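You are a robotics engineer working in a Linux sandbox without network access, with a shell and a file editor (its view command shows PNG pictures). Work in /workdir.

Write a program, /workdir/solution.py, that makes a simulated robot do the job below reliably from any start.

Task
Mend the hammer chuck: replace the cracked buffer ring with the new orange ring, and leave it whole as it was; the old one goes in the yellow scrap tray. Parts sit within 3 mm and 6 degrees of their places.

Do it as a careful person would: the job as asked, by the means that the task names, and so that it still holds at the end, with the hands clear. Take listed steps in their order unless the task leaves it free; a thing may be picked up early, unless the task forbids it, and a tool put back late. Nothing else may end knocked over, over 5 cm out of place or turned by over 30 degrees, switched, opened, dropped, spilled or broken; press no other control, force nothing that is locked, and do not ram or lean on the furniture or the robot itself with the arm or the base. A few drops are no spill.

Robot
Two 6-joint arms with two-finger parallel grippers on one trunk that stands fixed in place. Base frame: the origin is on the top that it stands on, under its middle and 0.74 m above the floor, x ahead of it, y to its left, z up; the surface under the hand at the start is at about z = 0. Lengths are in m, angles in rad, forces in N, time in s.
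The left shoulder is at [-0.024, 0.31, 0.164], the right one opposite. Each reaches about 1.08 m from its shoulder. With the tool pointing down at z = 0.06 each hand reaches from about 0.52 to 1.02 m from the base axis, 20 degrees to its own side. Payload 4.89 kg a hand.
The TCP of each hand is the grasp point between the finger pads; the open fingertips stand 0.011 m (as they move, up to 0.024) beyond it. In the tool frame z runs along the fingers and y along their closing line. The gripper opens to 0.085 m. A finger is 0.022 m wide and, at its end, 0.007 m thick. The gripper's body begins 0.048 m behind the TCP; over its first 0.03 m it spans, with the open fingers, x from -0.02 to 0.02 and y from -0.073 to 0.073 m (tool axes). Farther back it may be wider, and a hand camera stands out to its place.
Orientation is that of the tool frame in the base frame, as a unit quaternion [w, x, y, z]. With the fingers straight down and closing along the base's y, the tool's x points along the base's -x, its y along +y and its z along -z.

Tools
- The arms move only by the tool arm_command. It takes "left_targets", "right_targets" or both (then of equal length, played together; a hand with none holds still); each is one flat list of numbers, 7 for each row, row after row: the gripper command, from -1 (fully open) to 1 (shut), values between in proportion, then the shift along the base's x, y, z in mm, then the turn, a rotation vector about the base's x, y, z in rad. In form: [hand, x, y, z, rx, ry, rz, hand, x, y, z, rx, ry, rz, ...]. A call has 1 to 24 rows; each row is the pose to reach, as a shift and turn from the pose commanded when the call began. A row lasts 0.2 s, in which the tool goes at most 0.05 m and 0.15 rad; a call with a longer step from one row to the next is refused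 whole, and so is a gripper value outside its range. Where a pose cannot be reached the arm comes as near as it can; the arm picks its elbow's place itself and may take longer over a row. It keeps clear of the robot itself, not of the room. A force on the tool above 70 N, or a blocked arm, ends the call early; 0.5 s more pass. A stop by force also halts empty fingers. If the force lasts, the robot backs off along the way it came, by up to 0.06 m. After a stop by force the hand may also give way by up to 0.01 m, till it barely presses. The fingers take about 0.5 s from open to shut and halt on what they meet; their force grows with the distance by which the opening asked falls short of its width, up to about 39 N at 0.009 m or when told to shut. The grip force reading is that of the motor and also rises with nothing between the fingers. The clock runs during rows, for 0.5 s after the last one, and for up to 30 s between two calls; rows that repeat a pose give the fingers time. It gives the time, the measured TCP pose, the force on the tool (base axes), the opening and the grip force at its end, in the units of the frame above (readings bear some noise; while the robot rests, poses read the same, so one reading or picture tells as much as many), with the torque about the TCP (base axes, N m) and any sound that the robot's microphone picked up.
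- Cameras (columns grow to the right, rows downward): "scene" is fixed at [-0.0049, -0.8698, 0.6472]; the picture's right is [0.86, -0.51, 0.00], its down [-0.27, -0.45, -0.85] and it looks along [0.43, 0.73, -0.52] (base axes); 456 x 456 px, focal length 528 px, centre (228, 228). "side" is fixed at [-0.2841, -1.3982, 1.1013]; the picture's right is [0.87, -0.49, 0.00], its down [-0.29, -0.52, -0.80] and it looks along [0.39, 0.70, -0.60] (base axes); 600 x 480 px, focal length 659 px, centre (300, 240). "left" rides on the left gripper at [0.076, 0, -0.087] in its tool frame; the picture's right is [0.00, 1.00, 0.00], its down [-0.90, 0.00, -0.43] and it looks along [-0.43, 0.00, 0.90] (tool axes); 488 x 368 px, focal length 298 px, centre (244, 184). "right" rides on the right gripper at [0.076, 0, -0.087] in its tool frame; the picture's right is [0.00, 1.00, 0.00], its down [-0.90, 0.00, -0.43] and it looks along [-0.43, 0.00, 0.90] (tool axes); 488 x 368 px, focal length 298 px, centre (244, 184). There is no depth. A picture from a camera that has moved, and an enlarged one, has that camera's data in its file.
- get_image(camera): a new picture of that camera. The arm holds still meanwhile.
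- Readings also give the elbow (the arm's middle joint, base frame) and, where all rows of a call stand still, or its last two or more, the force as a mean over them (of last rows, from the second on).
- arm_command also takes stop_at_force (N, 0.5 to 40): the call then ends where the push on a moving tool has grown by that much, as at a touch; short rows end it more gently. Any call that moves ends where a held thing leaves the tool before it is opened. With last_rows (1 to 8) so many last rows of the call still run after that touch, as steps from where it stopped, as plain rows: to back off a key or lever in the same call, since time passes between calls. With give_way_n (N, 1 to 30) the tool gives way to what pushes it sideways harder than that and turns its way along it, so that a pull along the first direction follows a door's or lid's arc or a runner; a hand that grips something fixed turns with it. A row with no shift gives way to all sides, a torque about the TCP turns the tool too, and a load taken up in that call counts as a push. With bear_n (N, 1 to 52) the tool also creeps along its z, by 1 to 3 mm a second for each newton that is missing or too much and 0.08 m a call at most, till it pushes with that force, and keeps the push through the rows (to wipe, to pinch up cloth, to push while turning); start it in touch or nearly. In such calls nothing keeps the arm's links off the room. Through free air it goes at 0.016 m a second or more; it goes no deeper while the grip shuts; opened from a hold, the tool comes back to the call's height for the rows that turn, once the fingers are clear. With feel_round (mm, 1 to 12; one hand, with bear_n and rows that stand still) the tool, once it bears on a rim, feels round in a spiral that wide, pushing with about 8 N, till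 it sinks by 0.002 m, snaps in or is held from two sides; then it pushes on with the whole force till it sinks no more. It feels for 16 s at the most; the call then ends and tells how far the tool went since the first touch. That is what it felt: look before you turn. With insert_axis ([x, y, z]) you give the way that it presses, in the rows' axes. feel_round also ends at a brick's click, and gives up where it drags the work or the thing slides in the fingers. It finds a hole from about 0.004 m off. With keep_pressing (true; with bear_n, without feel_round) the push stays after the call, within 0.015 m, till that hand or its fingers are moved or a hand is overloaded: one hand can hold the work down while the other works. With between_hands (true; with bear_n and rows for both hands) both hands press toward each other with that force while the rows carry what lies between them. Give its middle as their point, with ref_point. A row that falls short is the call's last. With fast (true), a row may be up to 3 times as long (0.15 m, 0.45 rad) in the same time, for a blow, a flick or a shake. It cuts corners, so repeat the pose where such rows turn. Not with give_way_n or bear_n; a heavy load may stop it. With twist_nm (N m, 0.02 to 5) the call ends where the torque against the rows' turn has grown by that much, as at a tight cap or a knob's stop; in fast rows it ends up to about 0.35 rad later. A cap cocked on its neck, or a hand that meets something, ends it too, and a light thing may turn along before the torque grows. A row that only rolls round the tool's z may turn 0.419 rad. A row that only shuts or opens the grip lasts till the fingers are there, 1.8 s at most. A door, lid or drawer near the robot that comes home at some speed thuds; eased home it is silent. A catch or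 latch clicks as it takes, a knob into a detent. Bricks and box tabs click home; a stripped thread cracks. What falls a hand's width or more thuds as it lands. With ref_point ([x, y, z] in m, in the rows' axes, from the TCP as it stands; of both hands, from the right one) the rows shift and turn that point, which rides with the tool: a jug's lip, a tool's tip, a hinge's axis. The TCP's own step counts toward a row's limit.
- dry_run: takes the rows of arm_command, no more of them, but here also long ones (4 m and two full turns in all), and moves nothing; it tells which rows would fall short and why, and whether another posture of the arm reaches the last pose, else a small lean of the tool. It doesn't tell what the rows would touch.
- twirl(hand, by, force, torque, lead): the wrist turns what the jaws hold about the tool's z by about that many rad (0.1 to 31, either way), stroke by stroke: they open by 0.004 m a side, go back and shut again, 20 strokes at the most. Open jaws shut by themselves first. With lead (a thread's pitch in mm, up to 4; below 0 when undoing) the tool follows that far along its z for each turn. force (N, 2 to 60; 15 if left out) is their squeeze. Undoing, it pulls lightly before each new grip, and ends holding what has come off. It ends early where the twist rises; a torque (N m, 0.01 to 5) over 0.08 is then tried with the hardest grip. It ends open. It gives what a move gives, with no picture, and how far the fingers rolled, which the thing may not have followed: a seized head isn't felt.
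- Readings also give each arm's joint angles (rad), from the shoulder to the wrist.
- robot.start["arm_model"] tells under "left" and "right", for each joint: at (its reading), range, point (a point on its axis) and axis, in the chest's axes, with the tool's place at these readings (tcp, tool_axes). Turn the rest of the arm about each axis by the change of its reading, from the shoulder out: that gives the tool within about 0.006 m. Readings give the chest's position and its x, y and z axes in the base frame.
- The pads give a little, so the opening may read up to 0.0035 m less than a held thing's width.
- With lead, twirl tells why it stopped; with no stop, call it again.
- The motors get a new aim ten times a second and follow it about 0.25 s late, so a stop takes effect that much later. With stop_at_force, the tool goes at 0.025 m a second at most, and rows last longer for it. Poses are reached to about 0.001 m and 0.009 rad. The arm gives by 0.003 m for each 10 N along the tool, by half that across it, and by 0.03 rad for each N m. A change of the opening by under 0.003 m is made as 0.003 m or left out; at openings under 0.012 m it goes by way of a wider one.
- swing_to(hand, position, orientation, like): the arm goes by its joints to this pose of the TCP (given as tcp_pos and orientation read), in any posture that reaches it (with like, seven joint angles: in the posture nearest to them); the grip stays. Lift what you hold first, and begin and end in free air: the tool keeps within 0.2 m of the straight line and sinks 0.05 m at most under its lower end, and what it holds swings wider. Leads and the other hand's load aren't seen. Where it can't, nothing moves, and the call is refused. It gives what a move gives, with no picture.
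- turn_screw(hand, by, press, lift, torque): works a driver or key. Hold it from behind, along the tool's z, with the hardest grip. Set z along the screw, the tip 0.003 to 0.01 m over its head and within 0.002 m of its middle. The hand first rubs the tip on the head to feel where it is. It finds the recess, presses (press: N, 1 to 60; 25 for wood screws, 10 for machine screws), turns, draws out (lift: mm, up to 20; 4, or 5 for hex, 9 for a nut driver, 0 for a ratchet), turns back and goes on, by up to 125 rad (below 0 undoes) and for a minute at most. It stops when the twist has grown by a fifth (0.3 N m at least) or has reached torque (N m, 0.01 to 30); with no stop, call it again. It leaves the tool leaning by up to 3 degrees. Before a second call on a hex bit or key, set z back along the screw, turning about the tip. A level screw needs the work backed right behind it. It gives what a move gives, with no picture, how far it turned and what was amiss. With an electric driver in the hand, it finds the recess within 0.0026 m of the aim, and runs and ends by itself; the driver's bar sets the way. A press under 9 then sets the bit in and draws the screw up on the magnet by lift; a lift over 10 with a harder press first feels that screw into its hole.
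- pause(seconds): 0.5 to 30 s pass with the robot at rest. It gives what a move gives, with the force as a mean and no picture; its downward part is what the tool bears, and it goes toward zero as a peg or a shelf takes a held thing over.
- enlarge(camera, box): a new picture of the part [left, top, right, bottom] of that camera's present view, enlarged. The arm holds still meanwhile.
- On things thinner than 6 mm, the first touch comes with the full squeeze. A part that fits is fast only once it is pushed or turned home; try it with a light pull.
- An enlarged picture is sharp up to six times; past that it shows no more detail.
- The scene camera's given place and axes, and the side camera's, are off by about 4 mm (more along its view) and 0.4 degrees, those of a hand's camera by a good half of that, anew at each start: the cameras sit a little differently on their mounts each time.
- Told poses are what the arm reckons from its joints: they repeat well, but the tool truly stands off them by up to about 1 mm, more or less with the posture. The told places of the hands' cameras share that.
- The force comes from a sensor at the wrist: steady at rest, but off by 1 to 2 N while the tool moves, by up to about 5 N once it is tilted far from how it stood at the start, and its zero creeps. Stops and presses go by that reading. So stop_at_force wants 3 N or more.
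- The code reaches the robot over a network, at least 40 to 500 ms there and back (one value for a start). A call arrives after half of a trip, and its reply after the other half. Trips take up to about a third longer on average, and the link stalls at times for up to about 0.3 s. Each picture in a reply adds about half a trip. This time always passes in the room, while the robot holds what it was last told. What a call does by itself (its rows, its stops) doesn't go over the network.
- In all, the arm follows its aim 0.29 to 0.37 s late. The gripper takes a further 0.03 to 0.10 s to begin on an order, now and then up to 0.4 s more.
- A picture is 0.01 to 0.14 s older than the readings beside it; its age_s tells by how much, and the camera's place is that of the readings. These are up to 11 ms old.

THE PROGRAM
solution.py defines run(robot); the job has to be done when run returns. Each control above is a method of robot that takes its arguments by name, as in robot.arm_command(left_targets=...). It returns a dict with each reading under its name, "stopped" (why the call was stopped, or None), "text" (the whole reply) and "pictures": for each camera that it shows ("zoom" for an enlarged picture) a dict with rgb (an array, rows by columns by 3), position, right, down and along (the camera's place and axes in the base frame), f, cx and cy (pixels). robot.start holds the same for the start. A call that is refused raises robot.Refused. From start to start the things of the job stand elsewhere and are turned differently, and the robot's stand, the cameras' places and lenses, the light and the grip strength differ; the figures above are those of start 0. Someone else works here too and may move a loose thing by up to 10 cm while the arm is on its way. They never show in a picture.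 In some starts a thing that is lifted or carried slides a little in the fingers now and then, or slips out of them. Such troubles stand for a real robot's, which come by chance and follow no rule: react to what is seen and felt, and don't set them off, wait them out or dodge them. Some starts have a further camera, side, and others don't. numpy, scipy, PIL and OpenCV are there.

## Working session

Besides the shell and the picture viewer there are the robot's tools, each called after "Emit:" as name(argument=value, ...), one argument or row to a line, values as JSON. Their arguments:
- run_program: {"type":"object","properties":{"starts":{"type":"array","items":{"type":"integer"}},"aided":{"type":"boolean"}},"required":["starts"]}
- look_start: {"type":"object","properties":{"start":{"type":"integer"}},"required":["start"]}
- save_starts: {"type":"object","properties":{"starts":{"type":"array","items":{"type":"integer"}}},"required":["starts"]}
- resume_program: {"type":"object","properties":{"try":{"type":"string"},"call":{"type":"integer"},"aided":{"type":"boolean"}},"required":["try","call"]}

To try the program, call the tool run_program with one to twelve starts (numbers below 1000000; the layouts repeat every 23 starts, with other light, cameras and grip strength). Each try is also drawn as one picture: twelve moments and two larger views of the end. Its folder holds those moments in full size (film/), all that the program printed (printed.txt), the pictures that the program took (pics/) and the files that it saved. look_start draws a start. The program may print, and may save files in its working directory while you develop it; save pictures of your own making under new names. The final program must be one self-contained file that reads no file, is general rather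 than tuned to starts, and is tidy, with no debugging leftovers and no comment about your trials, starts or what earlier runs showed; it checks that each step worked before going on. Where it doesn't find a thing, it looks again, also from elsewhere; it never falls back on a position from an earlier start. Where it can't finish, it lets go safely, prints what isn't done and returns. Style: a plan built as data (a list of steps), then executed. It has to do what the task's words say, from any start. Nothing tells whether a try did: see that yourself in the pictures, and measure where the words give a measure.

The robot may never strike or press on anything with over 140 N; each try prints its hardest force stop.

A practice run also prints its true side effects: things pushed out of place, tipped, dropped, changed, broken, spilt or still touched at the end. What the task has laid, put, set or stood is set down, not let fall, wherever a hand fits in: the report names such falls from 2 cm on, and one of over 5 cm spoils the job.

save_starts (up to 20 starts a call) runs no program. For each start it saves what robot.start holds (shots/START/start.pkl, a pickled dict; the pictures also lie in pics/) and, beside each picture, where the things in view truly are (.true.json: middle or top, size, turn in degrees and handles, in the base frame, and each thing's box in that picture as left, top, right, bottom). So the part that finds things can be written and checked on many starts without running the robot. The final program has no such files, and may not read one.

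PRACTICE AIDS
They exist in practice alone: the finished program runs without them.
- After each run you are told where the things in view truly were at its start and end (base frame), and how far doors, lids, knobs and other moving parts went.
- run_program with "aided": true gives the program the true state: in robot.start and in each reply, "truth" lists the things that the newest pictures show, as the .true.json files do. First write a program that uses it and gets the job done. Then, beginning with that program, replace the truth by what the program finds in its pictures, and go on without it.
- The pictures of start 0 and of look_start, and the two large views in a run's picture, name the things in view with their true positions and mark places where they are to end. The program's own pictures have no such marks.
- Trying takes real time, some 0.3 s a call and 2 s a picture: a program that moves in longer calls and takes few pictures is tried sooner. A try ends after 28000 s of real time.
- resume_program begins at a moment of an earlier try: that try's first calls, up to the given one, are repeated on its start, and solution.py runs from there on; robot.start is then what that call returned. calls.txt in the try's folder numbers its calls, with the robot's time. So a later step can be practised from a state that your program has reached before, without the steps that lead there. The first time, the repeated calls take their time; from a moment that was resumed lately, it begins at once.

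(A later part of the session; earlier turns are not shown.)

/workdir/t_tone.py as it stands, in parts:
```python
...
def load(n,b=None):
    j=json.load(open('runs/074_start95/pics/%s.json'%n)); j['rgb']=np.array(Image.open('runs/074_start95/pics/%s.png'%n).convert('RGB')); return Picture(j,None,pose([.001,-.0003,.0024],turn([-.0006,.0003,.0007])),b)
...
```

Emit:
run_program(
  starts=[121,122,123,124,125,126,127,128,129,130,131,132],
)

```text
start 121: the program ran to its end; ended at 567 s after 360 calls; force stops 0; side effects: none; picture: runs/083_start121/film.png
truly, at the start (base frame, m): hammer nose barrel middle [0.401, -0.134, 0.064], turned -124.0 degrees; orange ring middle [0.191, -0.266, 0.007], turned 131.0 degrees; grey grip sleeve middle [0.401, -0.134, 0.083], turned -124.0 degrees; black dust cap middle [0.401, -0.134, 0.12], turned -124.0 degrees; scrap tray top [0.405, -0.319, 0.004], turned -132.0 degrees; yellow scrap tray middle [0.405, -0.319, 0.015], turned -132.0 degrees; short bronze ring gear middle [0.416, -0.6, 0.007], turned -90.0 degrees; tall black ring gear middle [0.326, -0.6, 0.01], turned -90.0 degrees; gearbox end cover middle [0.503, -0.6, 0.008], turned -90.0 degrees; upper drill shell middle [0.392, 0.118, 0.012], turned -90.0 degrees; hammer chuck leaflet middle [0.612, -0.22, 0.133], turned -87.0 degrees; gearbox housing middle [0.336, -0.72, 0.038], turned -90.0 degrees; drill battery middle [0.259, 0.165, 0.024], turned -90.0 degrees; large ball bearing middle [0.426, -0.73, 0.005], turned -90.0 degrees; grey terminal block middle [0.491, 0.215, 0.015], turned -90.0 degrees
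truly, at the end (base frame, m): hammer nose barrel middle [0.399, -0.133, 0.064], turned -124.0 degrees; orange ring middle [0.399, -0.133, 0.069], turned 127.0 degrees; grey grip sleeve middle [0.399, -0.133, 0.083], turned -124.0 degrees; black dust cap middle [0.399, -0.133, 0.12], turned -158.0 degrees; cracked buffer ring middle [0.404, -0.321, 0.011], turned 132.0 degrees; scrap tray top [0.405, -0.319, 0.004], turned -132.0 degrees; hammer chuck leaflet middle [0.612, -0.22, 0.133], turned -87.0 degrees; yellow scrap tray middle [0.405, -0.319, 0.015], turned -132.0 degrees; upper drill shell middle [0.392, 0.118, 0.012], turned -90.0 degrees
dust cap: it slipped out of the fingers
dust cap: it slipped out of the fingers
The chuck is mended and the cracked ring lies in the scrap tray.

start 122: the program ran to its end; ended at 565 s after 315 calls; force stops 0; side effects: none; picture: runs/083_start122/film.png
truly, at the start (base frame, m): hammer nose barrel middle [0.222, -0.178, 0.064], turned -95.0 degrees; orange ring middle [0.336, -0.209, 0.007], turned 109.0 degrees; grey grip sleeve middle [0.222, -0.178, 0.083], turned -95.0 degrees; black dust cap middle [0.222, -0.178, 0.12], turned -95.0 degrees; scrap tray top [0.277, -0.381, 0.004], turned 156.0 degrees; gearbox end cover middle [0.403, -0.6, 0.008], turned -90.0 degrees; short bronze ring gear middle [0.316, -0.6, 0.007], turned -90.0 degrees; large ball bearing middle [0.326, -0.73, 0.005], turned -90.0 degrees; tall black ring gear middle [0.226, -0.6, 0.01], turned -90.0 degrees; yellow scrap tray middle [0.277, -0.381, 0.015], turned 156.0 degrees; gearbox housing middle [0.236, -0.72, 0.038], turned -90.0 degrees; mixer gearbox leaflet middle [0.548, -0.845, 0.133], turned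 -90.0 degrees; upper drill shell middle [0.292, 0.118, 0.012], turned -90.0 degrees; hammer chuck leaflet middle [0.545, -0.22, 0.133], turned -91.0 degrees; grey terminal block middle [0.391, 0.215, 0.015], turned -90.0 degrees
truly, at the end (base frame, m): hammer nose barrel middle [0.222, -0.178, 0.064], turned -96.0 degrees; orange ring middle [0.223, -0.178, 0.069], turned 91.0 degrees; grey grip sleeve middle [0.222, -0.178, 0.083], turned -96.0 degrees; black dust cap middle [0.222, -0.178, 0.12], turned -96.0 degrees; cracked buffer ring middle [0.276, -0.382, 0.011], turned 164.0 degrees; scrap tray top [0.277, -0.381, 0.004], turned 156.0 degrees; yellow scrap tray middle [0.277, -0.381, 0.015], turned 156.0 degrees; hammer chuck leaflet middle [0.545, -0.22, 0.133], turned -91.0 degrees; upper drill shell middle [0.292, 0.118, 0.012], turned -90.0 degrees
orange ring: it is no longer under the hand
The chuck is mended and the cracked ring lies in the scrap tray.

start 123: the program ran to its end; ended at 501 s after 308 calls; force stops 0; side effects: none; picture: runs/083_start123/film.png
truly, at the start (base frame, m): hammer nose barrel middle [0.395, -0.346, 0.064], turned -68.0 degrees; orange ring middle [0.366, -0.535, 0.007], turned 162.0 degrees; grey grip sleeve middle [0.395, -0.346, 0.083], turned -68.0 degrees; black dust cap middle [0.395, -0.346, 0.12], turned -68.0 degrees; scrap tray top [0.214, -0.406, 0.004], turned -9.0 degrees; hammer chuck leaflet middle [0.581, -0.395, 0.133], turned -88.0 degrees; cordless drill leaflet middle [0.587, 0.195, 0.133], turned -90.0 degrees; grey terminal block middle [0.441, 0.065, 0.015], turned -90.0 degrees; green control board middle [0.441, 0.125, 0.016], turned -90.0 degrees;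 upper drill shell middle [0.342, -0.032, 0.012], turned -90.0 degrees; blue capacitor middle [0.441, 0.18, 0.015], turned -90.0 degrees; yellow scrap tray middle [0.214, -0.406, 0.015], turned -9.0 degrees; drill motor middle [0.444, 0.26, 0.018], turned -90.0 degrees; lower drill shell middle [0.287, 0.166, 0.018], turned -90.0 degrees
truly, at the end (base frame, m): hammer nose barrel middle [0.395, -0.346, 0.064], turned -68.0 degrees; orange ring middle [0.395, -0.346, 0.069], turned 160.0 degrees; grey grip sleeve middle [0.396, -0.346, 0.083], turned -68.0 degrees; black dust cap middle [0.395, -0.346, 0.12], turned -68.0 degrees; cracked buffer ring middle [0.229, -0.409, 0.011], turned -31.0 degrees; scrap tray top [0.226, -0.407, 0.004], turned -10.0 degrees; hammer chuck leaflet middle [0.581, -0.395, 0.133], turned -88.0 degrees; cordless drill leaflet middle [0.587, 0.195, 0.133], turned -90.0 degrees; drill motor middle [0.444, 0.26, 0.018], turned -90.0 degrees; blue capacitor middle [0.441, 0.18, 0.015], turned -90.0 degrees; green control board middle [0.441, 0.125, 0.016], turned -90.0 degrees; yellow scrap tray middle [0.226, -0.407, 0.015], turned -10.0 degrees; lower drill shell middle [0.287, 0.166, 0.018], turned -90.0 degrees; grey terminal block middle [0.441, 0.065, 0.015], turned -90.0 degrees; trigger switch middle [0.201, 0.388, 0.016], turned -90.0 degrees; upper drill shell middle [0.342, -0.032, 0.012], turned -90.0 degrees
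The chuck is mended and the cracked ring lies in the scrap tray.

start 124: the program ran to its end; ended at 567 s after 337 calls; force stops 0; side effects: none; picture: runs/083_start124/film.png
truly, at the start (base frame, m): hammer nose barrel middle [0.402, -0.203, 0.064], turned -131.0 degrees; orange ring middle [0.278, -0.335, 0.007], turned -141.0 degrees; grey grip sleeve middle [0.402, -0.203, 0.083], turned -131.0 degrees; black dust cap middle [0.402, -0.203, 0.12], turned -131.0 degrees; scrap tray top [0.471, -0.37, 0.004], turned -90.0 degrees; upper drill shell middle [0.392, 0.118, 0.012], turned -90.0 degrees; yellow scrap tray middle [0.471, -0.37, 0.015], turned -90.0 degrees; short bronze ring gear middle [0.416, -0.6, 0.007], turned -90.0 degrees; tall black ring gear middle [0.326, -0.6, 0.01], turned -90.0 degrees; hammer chuck leaflet middle [0.644, -0.255, 0.133], turned -90.0 degrees; gearbox end cover middle [0.503, -0.6, 0.008], turned -90.0 degrees; grey terminal block middle [0.491, 0.215, 0.015], turned -90.0 degrees; gearbox housing middle [0.336, -0.72, 0.038], turned -90.0 degrees; drill battery middle [0.259, 0.165, 0.024], turned -90.0 degrees; large ball bearing middle [0.426, -0.73, 0.005], turned -90.0 degrees; green control board middle [0.491, 0.275, 0.016], turned -90.0 degrees
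truly, at the end (base frame, m): hammer nose barrel middle [0.402, -0.203, 0.064], turned -131.0 degrees; orange ring middle [0.402, -0.203, 0.069], turned -142.0 degrees; grey grip sleeve middle [0.403, -0.203, 0.083], turned -175.0 degrees; black dust cap middle [0.402, -0.203, 0.12], turned -130.0 degrees; cracked buffer ring middle [0.471, -0.369, 0.011], turned -159.0 degrees; scrap tray top [0.471, -0.37, 0.004], turned -90.0 degrees; hammer chuck leaflet middle [0.644, -0.255, 0.133], turned -90.0 degrees; yellow scrap tray middle [0.471, -0.37, 0.015], turned -90.0 degrees; upper drill shell middle [0.392, 0.118, 0.012], turned -90.0 degrees
dust cap: the barrel could not be seen from several sides
grip sleeve: it slipped out of the fingers
The chuck is mended and the cracked ring lies in the scrap tray.

start 125: the program ran to its end; ended at 567 s after 340 calls; force stops 0; side effects: none; picture: runs/083_start125/film.png
truly, at the start (base frame, m): hammer nose barrel middle [0.344, -0.194, 0.064], turned -94.0 degrees; orange ring middle [0.275, -0.386, 0.007], turned -121.0 degrees; grey grip sleeve middle [0.344, -0.194, 0.083], turned -94.0 degrees; black dust cap middle [0.344, -0.194, 0.12], turned -94.0 degrees; scrap tray top [0.471, -0.37, 0.004], turned -90.0 degrees; short bronze ring gear middle [0.416, -0.6, 0.007], turned -90.0 degrees; tall black ring gear middle [0.326, -0.6, 0.01], turned -90.0 degrees; gearbox end cover middle [0.503, -0.6, 0.008], turned -90.0 degrees; gearbox housing middle [0.336, -0.72, 0.038], turned -90.0 degrees; yellow scrap tray middle [0.471, -0.37, 0.015], turned -90.0 degrees; large ball bearing middle [0.426, -0.73, 0.005], turned -90.0 degrees; upper drill shell middle [0.392, 0.118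, 0.012], turned -90.0 degrees; drill battery middle [0.259, 0.165, 0.024], turned -90.0 degrees; mixer gearbox leaflet middle [0.648, -0.845, 0.133], turned -90.0 degrees; hammer chuck leaflet middle [0.644, -0.2, 0.133], turned -90.0 degrees; grey terminal block middle [0.491, 0.215, 0.015], turned -90.0 degrees
truly, at the end (base frame, m): hammer nose barrel middle [0.344, -0.194, 0.064], turned -94.0 degrees; orange ring middle [0.344, -0.195, 0.069], turned -122.0 degrees; grey grip sleeve middle [0.344, -0.195, 0.083], turned -95.0 degrees; black dust cap middle [0.344, -0.194, 0.12], turned -94.0 degrees; cracked buffer ring middle [0.472, -0.371, 0.011], turned -155.0 degrees; scrap tray top [0.471, -0.37, 0.004], turned -90.0 degrees; hammer chuck leaflet middle [0.644, -0.2, 0.133], turned -90.0 degrees; yellow scrap tray middle [0.471, -0.37, 0.015], turned -90.0 degrees; upper drill shell middle [0.392, 0.118, 0.012], turned -90.0 degrees
orange ring: it slipped out of the fingers
The chuck is mended and the cracked ring lies in the scrap tray.

start 126: the program ran to its end; ended at 539 s after 360 calls; force stops 0; side effects: none; picture: runs/083_start126/film.png
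truly, at the start (base frame, m): hammer nose barrel middle [0.299, -0.196, 0.064], turned -88.0 degrees; orange ring middle [0.446, -0.367, 0.007], turned -72.0 degrees; grey grip sleeve middle [0.299, -0.196, 0.083], turned -88.0 degrees; black dust cap middle [0.299, -0.196, 0.12], turned -88.0 degrees; scrap tray top [0.447, -0.256, 0.004], turned 156.0 degrees; upper drill shell middle [0.392, 0.118, 0.012], turned -90.0 degrees; yellow scrap tray middle [0.447, -0.256, 0.015], turned 156.0 degrees; hammer chuck leaflet middle [0.635, -0.216, 0.133], turned -90.0 degrees; gearbox end cover middle [0.503, -0.6, 0.008], turned -90.0 degrees; short bronze ring gear middle [0.416, -0.6, 0.007], turned -90.0 degrees; drill battery middle [0.259, 0.165, 0.024], turned -90.0 degrees; large ball bearing middle [0.426, -0.73, 0.005], turned -90.0 degrees; tall black ring gear middle [0.326, -0.6, 0.01], turned -90.0 degrees; mixer gearbox leaflet middle [0.648, -0.845, 0.133], turned -90.0 degrees; gearbox housing middle [0.336, -0.72, 0.038], turned -90.0 degrees; grey terminal block middle [0.491, 0.215, 0.015], turned -90.0 degrees
truly, at the end (base frame, m): hammer nose barrel middle [0.299, -0.196, 0.064], turned -88.0 degrees; orange ring middle [0.299, -0.196, 0.069], turned -67.0 degrees; grey grip sleeve middle [0.299, -0.195, 0.083], turned -86.0 degrees; black dust cap middle [0.299, -0.196, 0.12], turned -83.0 degrees; cracked buffer ring middle [0.447, -0.255, 0.011], turned -140.0 degrees; scrap tray top [0.447, -0.256, 0.004], turned 156.0 degrees; green control board middle [0.491, 0.275, 0.016], turned -90.0 degrees; grey terminal block middle [0.491, 0.215, 0.015], turned -90.0 degrees; lower drill shell middle [0.337, 0.316, 0.018], turned -90.0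 degrees; yellow scrap tray middle [0.447, -0.256, 0.015], turned 156.0 degrees; cordless drill leaflet middle [0.637, 0.345, 0.133], turned -90.0 degrees; upper drill shell middle [0.392, 0.118, 0.012], turned -90.0 degrees; drill battery middle [0.259, 0.165, 0.024], turned -90.0 degrees; hammer chuck leaflet middle [0.635, -0.216, 0.133], turned -90.0 degrees
orange ring: it slipped out of the fingers
orange ring: it slipped out of the fingers
The chuck is mended and the cracked ring lies in the scrap tray.

start 127: the program ran to its end; ended at 595 s after 371 calls; force stops 0; side effects: none; picture: runs/083_start127/film.png
truly, at the start (base frame, m): hammer nose barrel middle [0.361, -0.224, 0.064], turned -101.0 degrees; orange ring middle [0.186, -0.331, 0.007], turned 62.0 degrees; grey grip sleeve middle [0.361, -0.224, 0.083], turned -101.0 degrees; black dust cap middle [0.361, -0.224, 0.12], turned -101.0 degrees; scrap tray top [0.471, -0.37, 0.004], turned -90.0 degrees; gearbox end cover middle [0.503, -0.6, 0.008], turned -90.0 degrees; upper drill shell middle [0.392, 0.118, 0.012], turned -90.0 degrees; short bronze ring gear middle [0.416, -0.6, 0.007], turned -90.0 degrees; large ball bearing middle [0.426, -0.73, 0.005], turned -90.0 degrees; tall black ring gear middle [0.326, -0.6, 0.01], turned -90.0 degrees; hammer chuck leaflet middle [0.634, -0.233, 0.133], turned -90.0 degrees; mixer gearbox leaflet middle [0.648, -0.845, 0.133], turned -90.0 degrees; drill battery middle [0.259, 0.165, 0.024], turned -90.0 degrees; yellow scrap tray middle [0.471, -0.37, 0.015], turned -90.0 degrees; gearbox housing middle [0.336, -0.72, 0.038], turned -90.0 degrees; grey terminal block middle [0.491, 0.215, 0.015], turned -90.0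 degrees
truly, at the end (base frame, m): hammer nose barrel middle [0.361, -0.224, 0.064], turned -101.0 degrees; orange ring middle [0.361, -0.224, 0.069], turned 98.0 degrees; grey grip sleeve middle [0.361, -0.224, 0.083], turned -100.0 degrees; black dust cap middle [0.361, -0.224, 0.12], turned -99.0 degrees; cracked buffer ring middle [0.468, -0.37, 0.011], turned 22.0 degrees; scrap tray top [0.471, -0.37, 0.004], turned -90.0 degrees; hammer chuck leaflet middle [0.634, -0.233, 0.133], turned -90.0 degrees; yellow scrap tray middle [0.471, -0.37, 0.015], turned -90.0 degrees
orange ring: it does not go over the tip of the spindle
The chuck is mended and the cracked ring lies in the scrap tray.

start 128: the program ran to its end; ended at 568 s after 359 calls; force stops 0; side effects: none; picture: runs/083_start128/film.png
truly, at the start (base frame, m): hammer nose barrel middle [0.377, -0.146, 0.064], turned -107.0 degrees; orange ring middle [0.199, -0.407, 0.007], turned -154.0 degrees; grey grip sleeve middle [0.377, -0.146, 0.083], turned -107.0 degrees; black dust cap middle [0.377, -0.146, 0.12], turned -107.0 degrees; scrap tray top [0.375, -0.33, 0.004], turned 31.0 degrees; short bronze ring gear middle [0.416, -0.6, 0.007], turned -90.0 degrees; gearbox end cover middle [0.503, -0.6, 0.008], turned -90.0 degrees; tall black ring gear middle [0.326, -0.6, 0.01], turned -90.0 degrees; upper drill shell middle [0.392, 0.118, 0.012], turned -90.0 degrees; yellow scrap tray middle [0.375, -0.33, 0.015], turned 31.0 degrees; hammer chuck leaflet middle [0.598, -0.246, 0.133], turned -85.0 degrees; gearbox housing middle [0.336, -0.72, 0.038], turned -90.0 degrees; drill battery middle [0.259, 0.165, 0.024], turned -90.0 degrees; large ball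 bearing middle [0.426, -0.73, 0.005], turned -90.0 degrees; grey terminal block middle [0.491, 0.215, 0.015], turned -90.0 degrees
truly, at the end (base frame, m): hammer nose barrel middle [0.377, -0.146, 0.064], turned -107.0 degrees; orange ring middle [0.378, -0.146, 0.069], turned -158.0 degrees; grey grip sleeve middle [0.377, -0.146, 0.083], turned -108.0 degrees; black dust cap middle [0.377, -0.146, 0.12], turned -109.0 degrees; cracked buffer ring middle [0.374, -0.331, 0.011], turned 133.0 degrees; scrap tray top [0.375, -0.33, 0.004], turned 31.0 degrees; hammer chuck leaflet middle [0.598, -0.246, 0.133], turned -85.0 degrees; yellow scrap tray middle [0.375, -0.33, 0.015], turned 31.0 degrees; upper drill shell middle [0.392, 0.118, 0.012], turned -90.0 degrees
orange ring: it sits badly in the fingers
grip sleeve: it is no longer under the hand
The chuck is mended and the cracked ring lies in the scrap tray.

start 129: the program ran to its end; ended at 470 s after 302 calls; force stops 0; side effects: none; picture: runs/083_start129/film.png
truly, at the start (base frame, m): hammer nose barrel middle [0.401, -0.287, 0.064], turned -151.0 degrees; orange ring middle [0.352, -0.454, 0.007], turned 36.0 degrees; grey grip sleeve middle [0.401, -0.287, 0.083], turned -151.0 degrees; black dust cap middle [0.401, -0.287, 0.12], turned -151.0 degrees; scrap tray top [0.471, -0.47, 0.004], turned -90.0 degrees; yellow scrap tray middle [0.471, -0.47, 0.015], turned -90.0 degrees; hammer chuck leaflet middle [0.635, -0.259, 0.133], turned -91.0 degrees; upper drill shell middle [0.392, 0.018, 0.012], turned -90.0 degrees; grey terminal block middle [0.491, 0.115, 0.015], turned -90.0 degrees; gearbox end cover middle [0.503, -0.7, 0.008], turned -90.0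 degrees; short bronze ring gear middle [0.416, -0.7, 0.007], turned -90.0 degrees; cordless drill leaflet middle [0.637, 0.245, 0.133], turned -90.0 degrees; green control board middle [0.491, 0.175, 0.016], turned -90.0 degrees; blue capacitor middle [0.491, 0.23, 0.015], turned -90.0 degrees; large ball bearing middle [0.426, -0.83, 0.005], turned -90.0 degrees; lower drill shell middle [0.337, 0.216, 0.018], turned -90.0 degrees
truly, at the end (base frame, m): hammer nose barrel middle [0.401, -0.288, 0.064], turned -151.0 degrees; orange ring middle [0.4, -0.288, 0.069], turned 38.0 degrees; grey grip sleeve middle [0.401, -0.288, 0.083], turned -151.0 degrees; black dust cap middle [0.401, -0.288, 0.12], turned -151.0 degrees; cracked buffer ring middle [0.471, -0.47, 0.011], turned -152.0 degrees; scrap tray top [0.471, -0.47, 0.004], turned -90.0 degrees; hammer chuck leaflet middle [0.635, -0.259, 0.133], turned -91.0 degrees; cordless drill leaflet middle [0.637, 0.245, 0.133], turned -90.0 degrees; blue capacitor middle [0.491, 0.23, 0.015], turned -90.0 degrees; lower drill shell middle [0.337, 0.216, 0.018], turned -90.0 degrees; drill motor middle [0.494, 0.31, 0.018], turned -90.0 degrees; green control board middle [0.491, 0.175, 0.016], turned -90.0 degrees; grey terminal block middle [0.491, 0.115, 0.015], turned -90.0 degrees; yellow scrap tray middle [0.471, -0.47, 0.015], turned -90.0 degrees; drill battery middle [0.259, 0.065, 0.024], turned -90.0 degrees; upper drill shell middle [0.392, 0.018, 0.012], turned -90.0 degrees
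The chuck is mended and the cracked ring lies in the scrap tray.

start 130: the program ran to its end; ended at 431 s after 304 calls; force stops 0; side effects: none; picture: runs/083_start130/film.png
truly, at the start (base frame, m): hammer nose barrel middle [0.345, -0.323, 0.064], turned -32.0 degrees; orange ring middle [0.357, -0.54, 0.007], turned 118.0 degrees; grey grip sleeve middle [0.345, -0.323, 0.083], turned -32.0 degrees; black dust cap middle [0.345, -0.323, 0.12], turned -32.0 degrees; scrap tray top [0.471, -0.52, 0.004], turned -90.0 degrees; upper drill shell middle [0.392, -0.032, 0.012], turned -90.0 degrees; yellow scrap tray middle [0.471, -0.52, 0.015], turned -90.0 degrees; drill battery middle [0.259, 0.015, 0.024], turned -90.0 degrees; grey terminal block middle [0.491, 0.065, 0.015], turned -90.0 degrees; hammer chuck leaflet middle [0.633, -0.359, 0.133], turned -90.0 degrees; green control board middle [0.491, 0.125, 0.016], turned -90.0 degrees; lower drill shell middle [0.337, 0.166, 0.018], turned -90.0 degrees; blue capacitor middle [0.491, 0.18, 0.015], turned -90.0 degrees; short bronze ring gear middle [0.416, -0.75, 0.007], turned -90.0 degrees; tall black ring gear middle [0.326, -0.75, 0.01], turned -90.0 degrees; cordless drill leaflet middle [0.637, 0.195, 0.133], turned -90.0 degrees
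truly, at the end (base frame, m): hammer nose barrel middle [0.345, -0.323, 0.064], turned -32.0 degrees; orange ring middle [0.345, -0.323, 0.069], turned 111.0 degrees; grey grip sleeve middle [0.345, -0.323, 0.083], turned -34.0 degrees; black dust cap middle [0.345, -0.323, 0.12], turned -35.0 degrees; cracked buffer ring middle [0.471, -0.52, 0.011], turned -80.0 degrees; scrap tray top [0.471, -0.52, 0.004], turned -90.0 degrees; drill motor middle [0.494, 0.26, 0.018], turned -90.0 degrees; cordless drill leaflet middle [0.637, 0.195, 0.133], turned -90.0 degrees; blue capacitor middle [0.491, 0.18, 0.015], turned -90.0 degrees; lower drill shell middle [0.337, 0.166, 0.018], turned -90.0 degrees; green control board middle [0.491, 0.125, 0.016], turned -90.0 degrees; hammer chuck leaflet middle [0.633, -0.359, 0.133], turned -90.0 degrees; grey terminal block middle [0.491, 0.065, 0.015], turned -90.0 degrees; yellow scrap tray middle [0.471, -0.52, 0.015], turned -90.0 degrees; trigger switch middle [0.251, 0.388, 0.016], turned -90.0 degrees; upper drill shell middle [0.392, -0.032, 0.012], turned -90.0 degrees
The chuck is mended and the cracked ring lies in the scrap tray.

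start 131: the program ran to its end; ended at 629 s after 408 calls; force stops 0; side effects: none; picture: runs/083_start131/film.png
truly, at the start (base frame, m): hammer nose barrel middle [0.397, -0.281, 0.064], turned -51.0 degrees; orange ring middle [0.314, -0.502, 0.007], turned 141.0 degrees; grey grip sleeve middle [0.397, -0.281, 0.083], turned -51.0 degrees; black dust cap middle [0.397, -0.281, 0.12], turned -51.0 degrees; scrap tray top [0.471, -0.52, 0.004], turned -90.0 degrees; upper drill shell middle [0.392, -0.032, 0.012], turned -90.0 degrees; grey terminal block middle [0.491, 0.065, 0.015], turned -90.0 degrees; yellow scrap tray middle [0.471, -0.52, 0.015], turned -90.0 degrees; short bronze ring gear middle [0.416, -0.75, 0.007], turned -90.0 degrees; green control board middle [0.491, 0.125, 0.016], turned -90.0 degrees; tall black ring gear middle [0.326, -0.75, 0.01], turned -90.0 degrees; gearbox end cover middle [0.503, -0.75, 0.008], turned -90.0 degrees; drill battery middle [0.259, 0.015, 0.024], turned -90.0 degrees; cordless drill leaflet middle [0.637, 0.195, 0.133], turned -90.0 degrees; lower drill shell middle [0.337, 0.166, 0.018], turned -90.0 degrees; blue capacitor middle [0.491, 0.18, 0.015], turned -90.0 degrees
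truly, at the end (base frame, m): hammer nose barrel middle [0.397, -0.281, 0.064], turned -51.0 degrees; orange ring middle [0.396, -0.281, 0.069], turned -173.0 degrees; grey grip sleeve middle [0.397, -0.281, 0.083], turned -51.0 degrees; black dust cap middle [0.397, -0.281, 0.12], turned -52.0 degrees; cracked buffer ring middle [0.471, -0.521, 0.011], turned -68.0 degrees; scrap tray top [0.471, -0.52, 0.004], turned -90.0 degrees; drill motor middle [0.494, 0.26, 0.018], turned -90.0 degrees; cordless drill leaflet middle [0.637, 0.195, 0.133], turned -90.0 degrees; blue capacitor middle [0.491, 0.18, 0.015], turned -90.0 degrees; hammer chuck leaflet middle [0.644, -0.386, 0.133], turned -90.0 degrees; lower drill shell middle [0.337, 0.166, 0.018], turned -90.0 degrees; green control board middle [0.491, 0.125, 0.016], turned -90.0 degrees; upper drill shell middle [0.392, -0.032, 0.012], turned -90.0 degrees; grey terminal block middle [0.491, 0.065, 0.015], turned -90.0 degrees; yellow scrap tray middle [0.471, -0.52, 0.015], turned -90.0 degrees; trigger switch middle [0.251, 0.388, 0.016], turned -90.0 degrees
orange ring: it is no longer under the hand
orange ring: it sits badly in the fingers
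orange ring: it does not go over the tip of the spindle
orange ring: it is not seen between the fingers
The chuck is mended and the cracked ring lies in the scrap tray.

start 132: the program ran to its end; ended at 525 s after 307 calls; force stops 0; side effects: none; picture: runs/083_start132/film.png
truly, at the start (base frame, m): hammer nose barrel middle [0.407, -0.355, 0.064], turned -123.0 degrees; orange ring middle [0.295, -0.233, 0.007], turned -47.0 degrees; grey grip sleeve middle [0.407, -0.355, 0.083], turned -123.0 degrees; black dust cap middle [0.407, -0.355, 0.12], turned -123.0 degrees; scrap tray top [0.255, -0.417, 0.004], turned 163.0 degrees; hammer chuck leaflet middle [0.628, -0.141, 0.133], turned -91.0 degrees; upper drill shell middle [0.392, 0.118, 0.012], turned -90.0 degrees; short bronze ring gear middle [0.416, -0.6, 0.007], turned -90.0 degrees; tall black ring gear middle [0.326, -0.6, 0.01], turned -90.0 degrees; gearbox end cover middle [0.503, -0.6, 0.008], turned -90.0 degrees; gearbox housing middle [0.336, -0.72, 0.038], turned -90.0 degrees; grey terminal block middle [0.491, 0.215, 0.015], turned -90.0 degrees; yellow scrap tray middle [0.255, -0.417, 0.015], turned 163.0 degrees; large ball bearing middle [0.426, -0.73, 0.005], turned -90.0 degrees
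truly, at the end (base frame, m): hammer nose barrel middle [0.408, -0.354, 0.064], turned -123.0 degrees; orange ring middle [0.408, -0.354, 0.069], turned -43.0 degrees; grey grip sleeve middle [0.408, -0.354, 0.083], turned -123.0 degrees; black dust cap middle [0.408, -0.354, 0.12], turned -125.0 degrees; cracked buffer ring middle [0.254, -0.418, 0.011], turned 7.0 degrees; scrap tray top [0.255, -0.417, 0.004], turned 163.0 degrees; yellow scrap tray middle [0.255, -0.417, 0.015], turned 163.0 degrees; hammer chuck leaflet middle [0.628, -0.141, 0.133], turned -91.0 degrees; short bronze ring gear middle [0.416, -0.6, 0.007], turned -90.0 degrees; tall black ring gear middle [0.326, -0.6, 0.01], turned -90.0 degrees
The chuck is mended and the cracked ring lies in the scrap tray.
```

```bash
cd /workdir && cp solution.py final_v5.py && rm -rf src_v7 && cp -r src src_v7 && cat sheet_orange.py && python3 sheet_orange.py $(cd runs; ls -d 083_*)
```

```text
import sys, glob, numpy as np
from PIL import Image, ImageDraw
W,H=146,110
runs=sys.argv[1:]
cols=10
sheet=Image.new('RGB',(cols*W,len(runs)*H))
for r,run in enumerate(runs):
    fs = sorted(f for f in glob.glob(f'runs/{run}/pics/*.png') if f.endswith(('right.png','left.png')))
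    def held(f):
        a=np.asarray(Image.open(f).convert('RGB')).astype(float)[170:310,190:300]+3
        o=(np.log(a[...,0]/a[...,1])>0.5)&(a[...,0]>60)
        return o.sum()>2500
    idx=[i for i,f in enumerate(fs) if held(f)]
    show=sorted({j for i in idx for j in (i,i+1) if j<len(fs)}|{idx[-1]+2})
    if len(show)>cols: show=show[:4]+show[-6:]
    for c,i in enumerate(show):
        im=Image.open(fs[i]).convert('RGB').resize((W,H))
        ImageDraw.Draw(im).text((2,2),run[9:]+' '+fs[i].split('/')[-1][:3],fill=(0,255,0))
        sheet.paste(im,(c*W,r*H))
sheet.save('sheet_orange.png')
```

View /workdir/runs/083_start123/film.png

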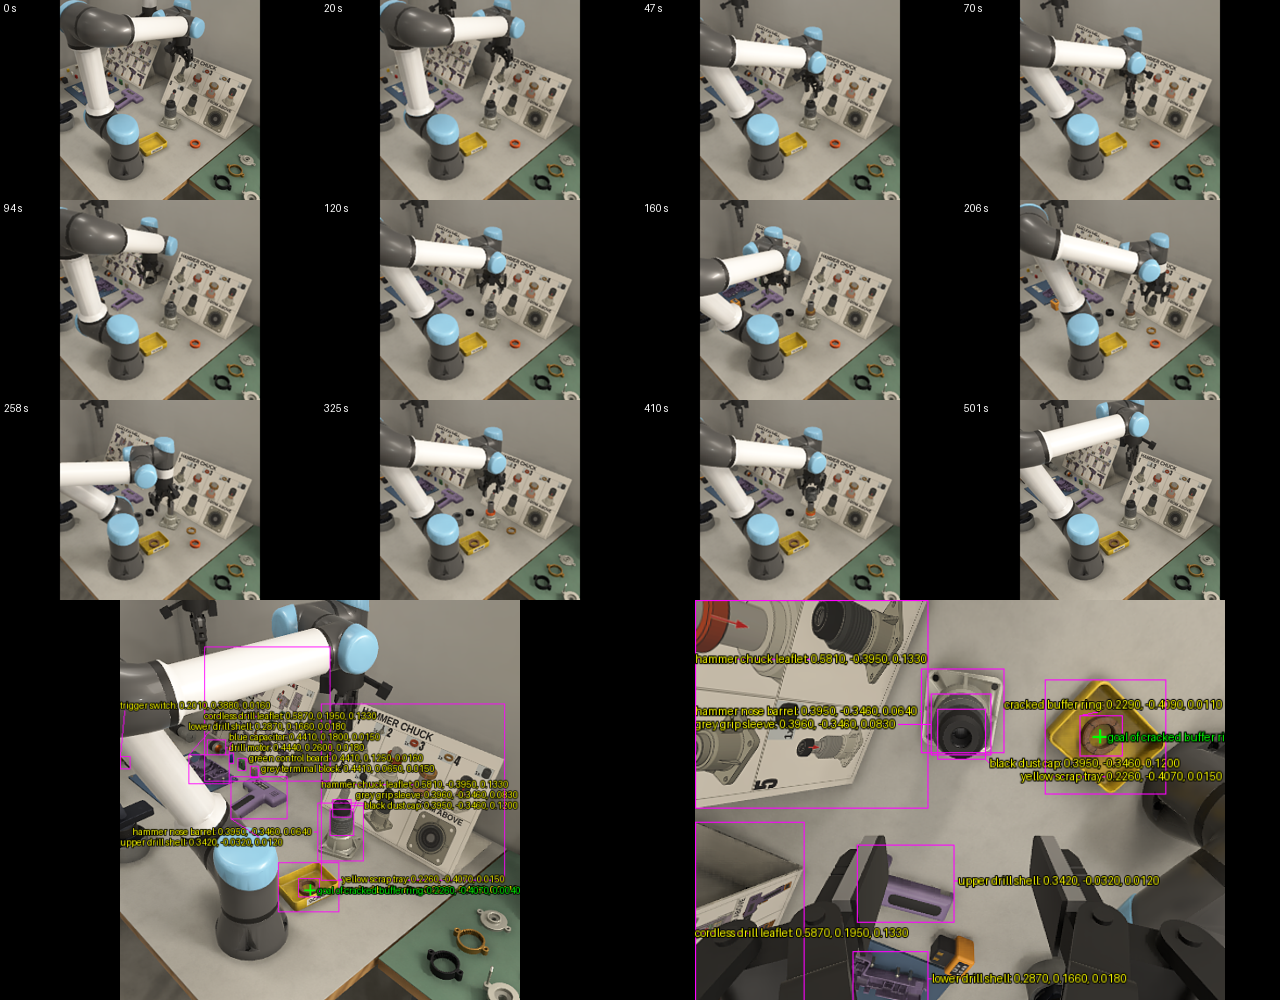

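View /workdir/sheet_orange.png

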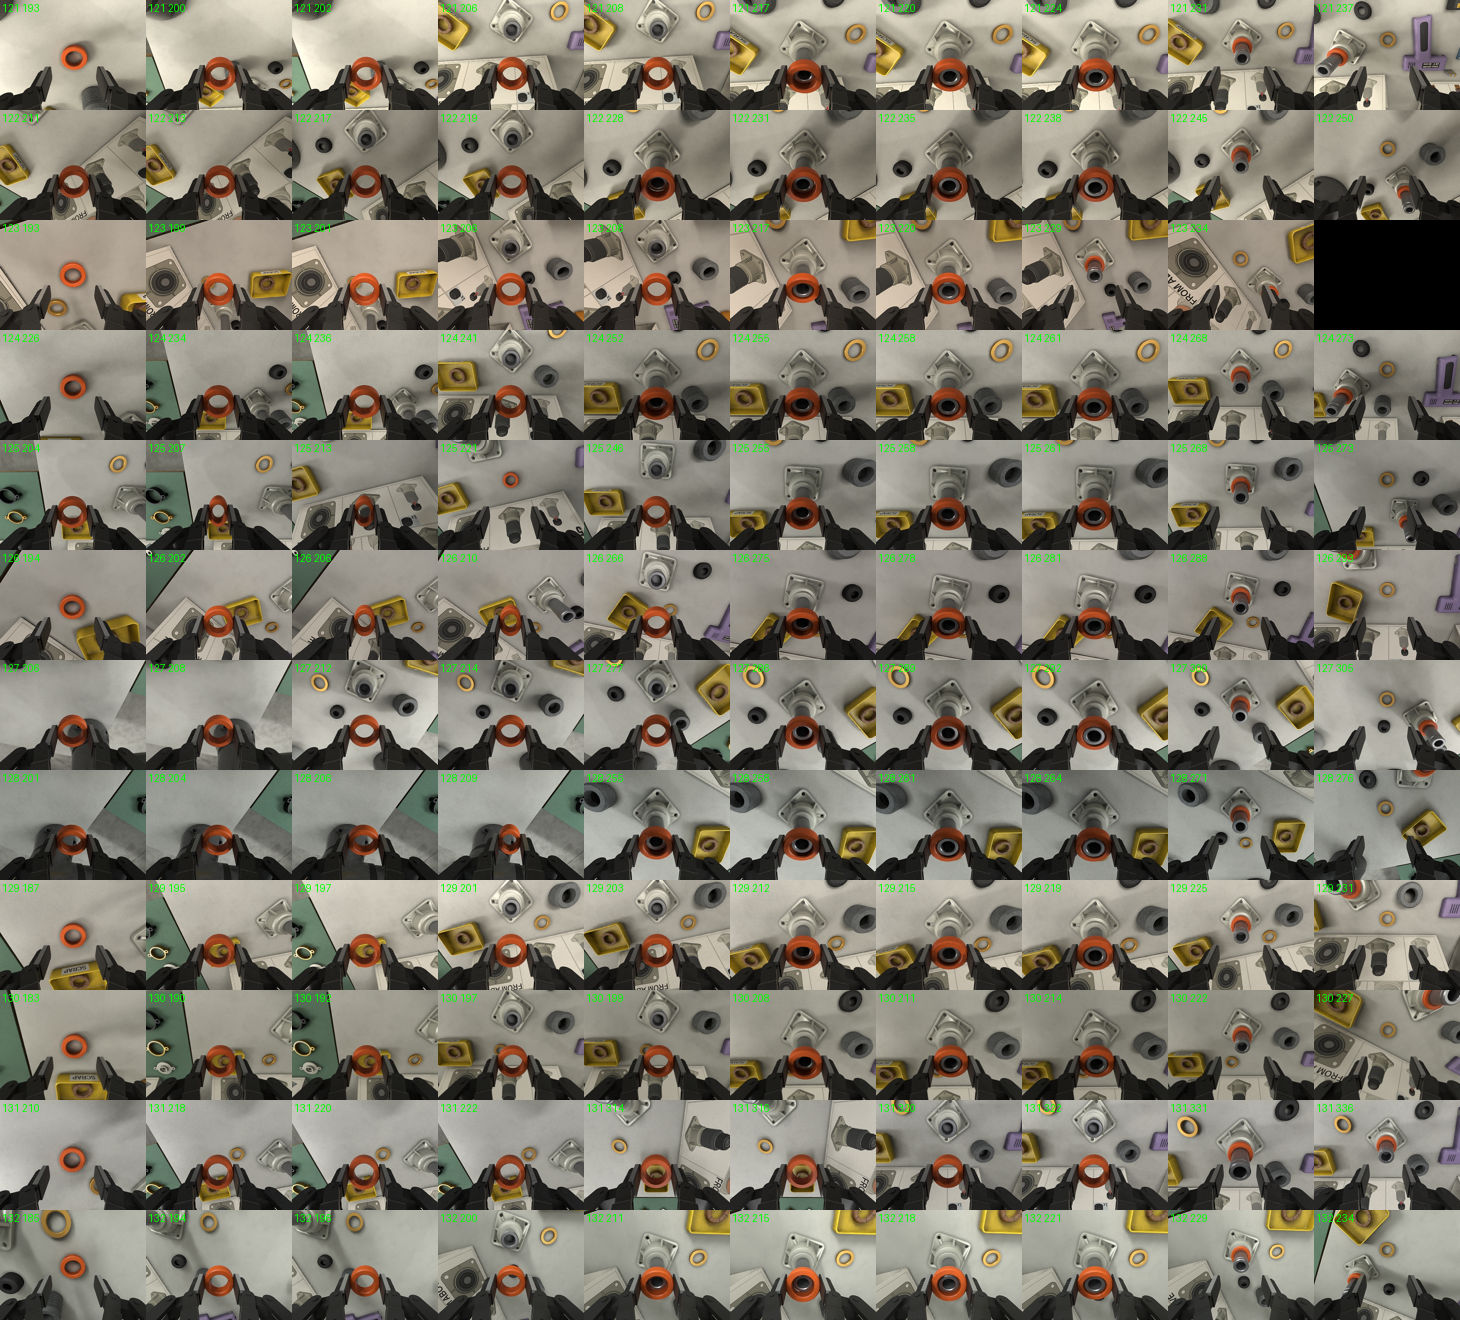

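```bash
cd /workdir && python3 - <<'EOF'
import glob,json,numpy as np
from PIL import Image, ImageDraw
exec(open('src/a_vision.py').read())
fs=sorted(f for f in glob.glob('runs/083_start123/pics/*.png') if f.endswith(('right.png','left.png')))
fs=[f for f in fs if 150<int(f.split('/')[-1][:3])<200][:8]
W,H=366,276
sheet=Image.new('RGB',(4*W,2*H))
for i,f in enumerate(fs):
    j=json.load(open(f[:-4]+'.json'))
    im=Image.open(f).convert('RGB').resize((W,H)); ImageDraw.Draw(im).text((2,2),f.split('/')[-1][:-4]+str(np.round(j['position'],3)),fill=(0,255,0)); sheet.paste(im,((i%4)*W,(i//4)*H))
sheet.save('m.png')
EOF
```

```text
(no output)
```

View /workdir/m.png

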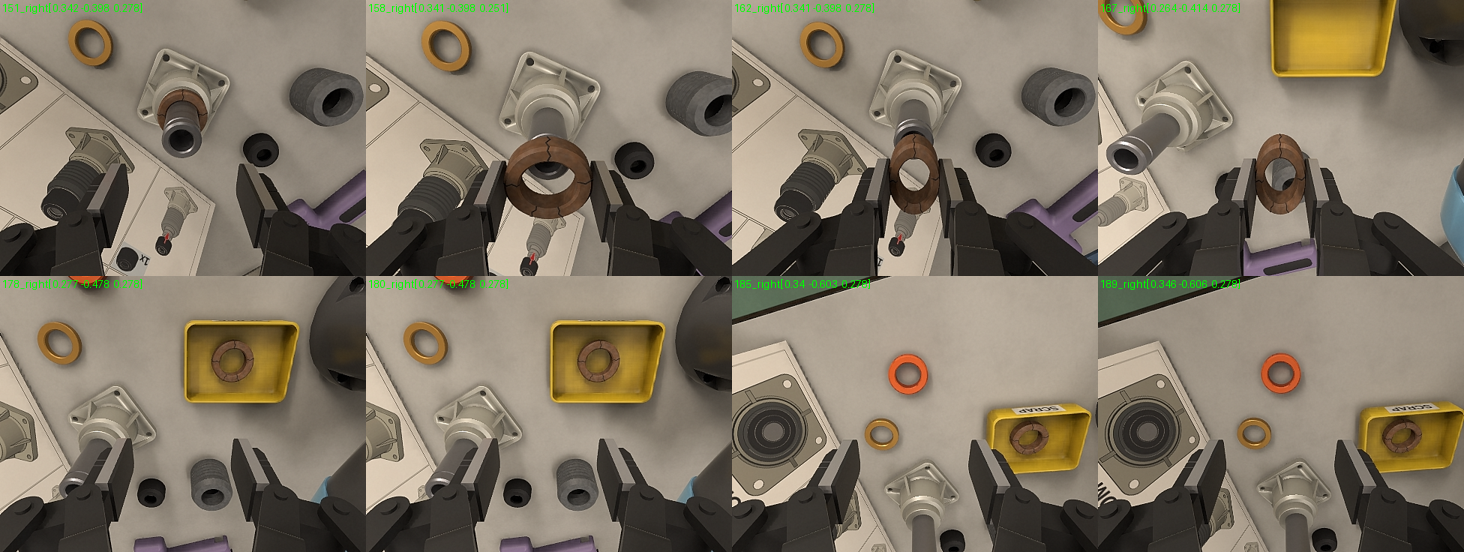

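```bash
cd /workdir && cmp solution.py final_v5.py && grep -nE "open\(|pickle|truth|start[0-9]|debug|TODO" solution.py; grep -n "#" solution.py | grep -v -- "-----" | cut -c1-150 | grep -iE "run|trial|start|earlier|showed"
```

```text
401:    def is_open(self, point, posts):
810:            if on_fingers or not self.bench.is_open(middle, self.posts(name)):
45:    core: tuple = (0, 0)     # half sides in mm of the rectangle round which the profile runs
```

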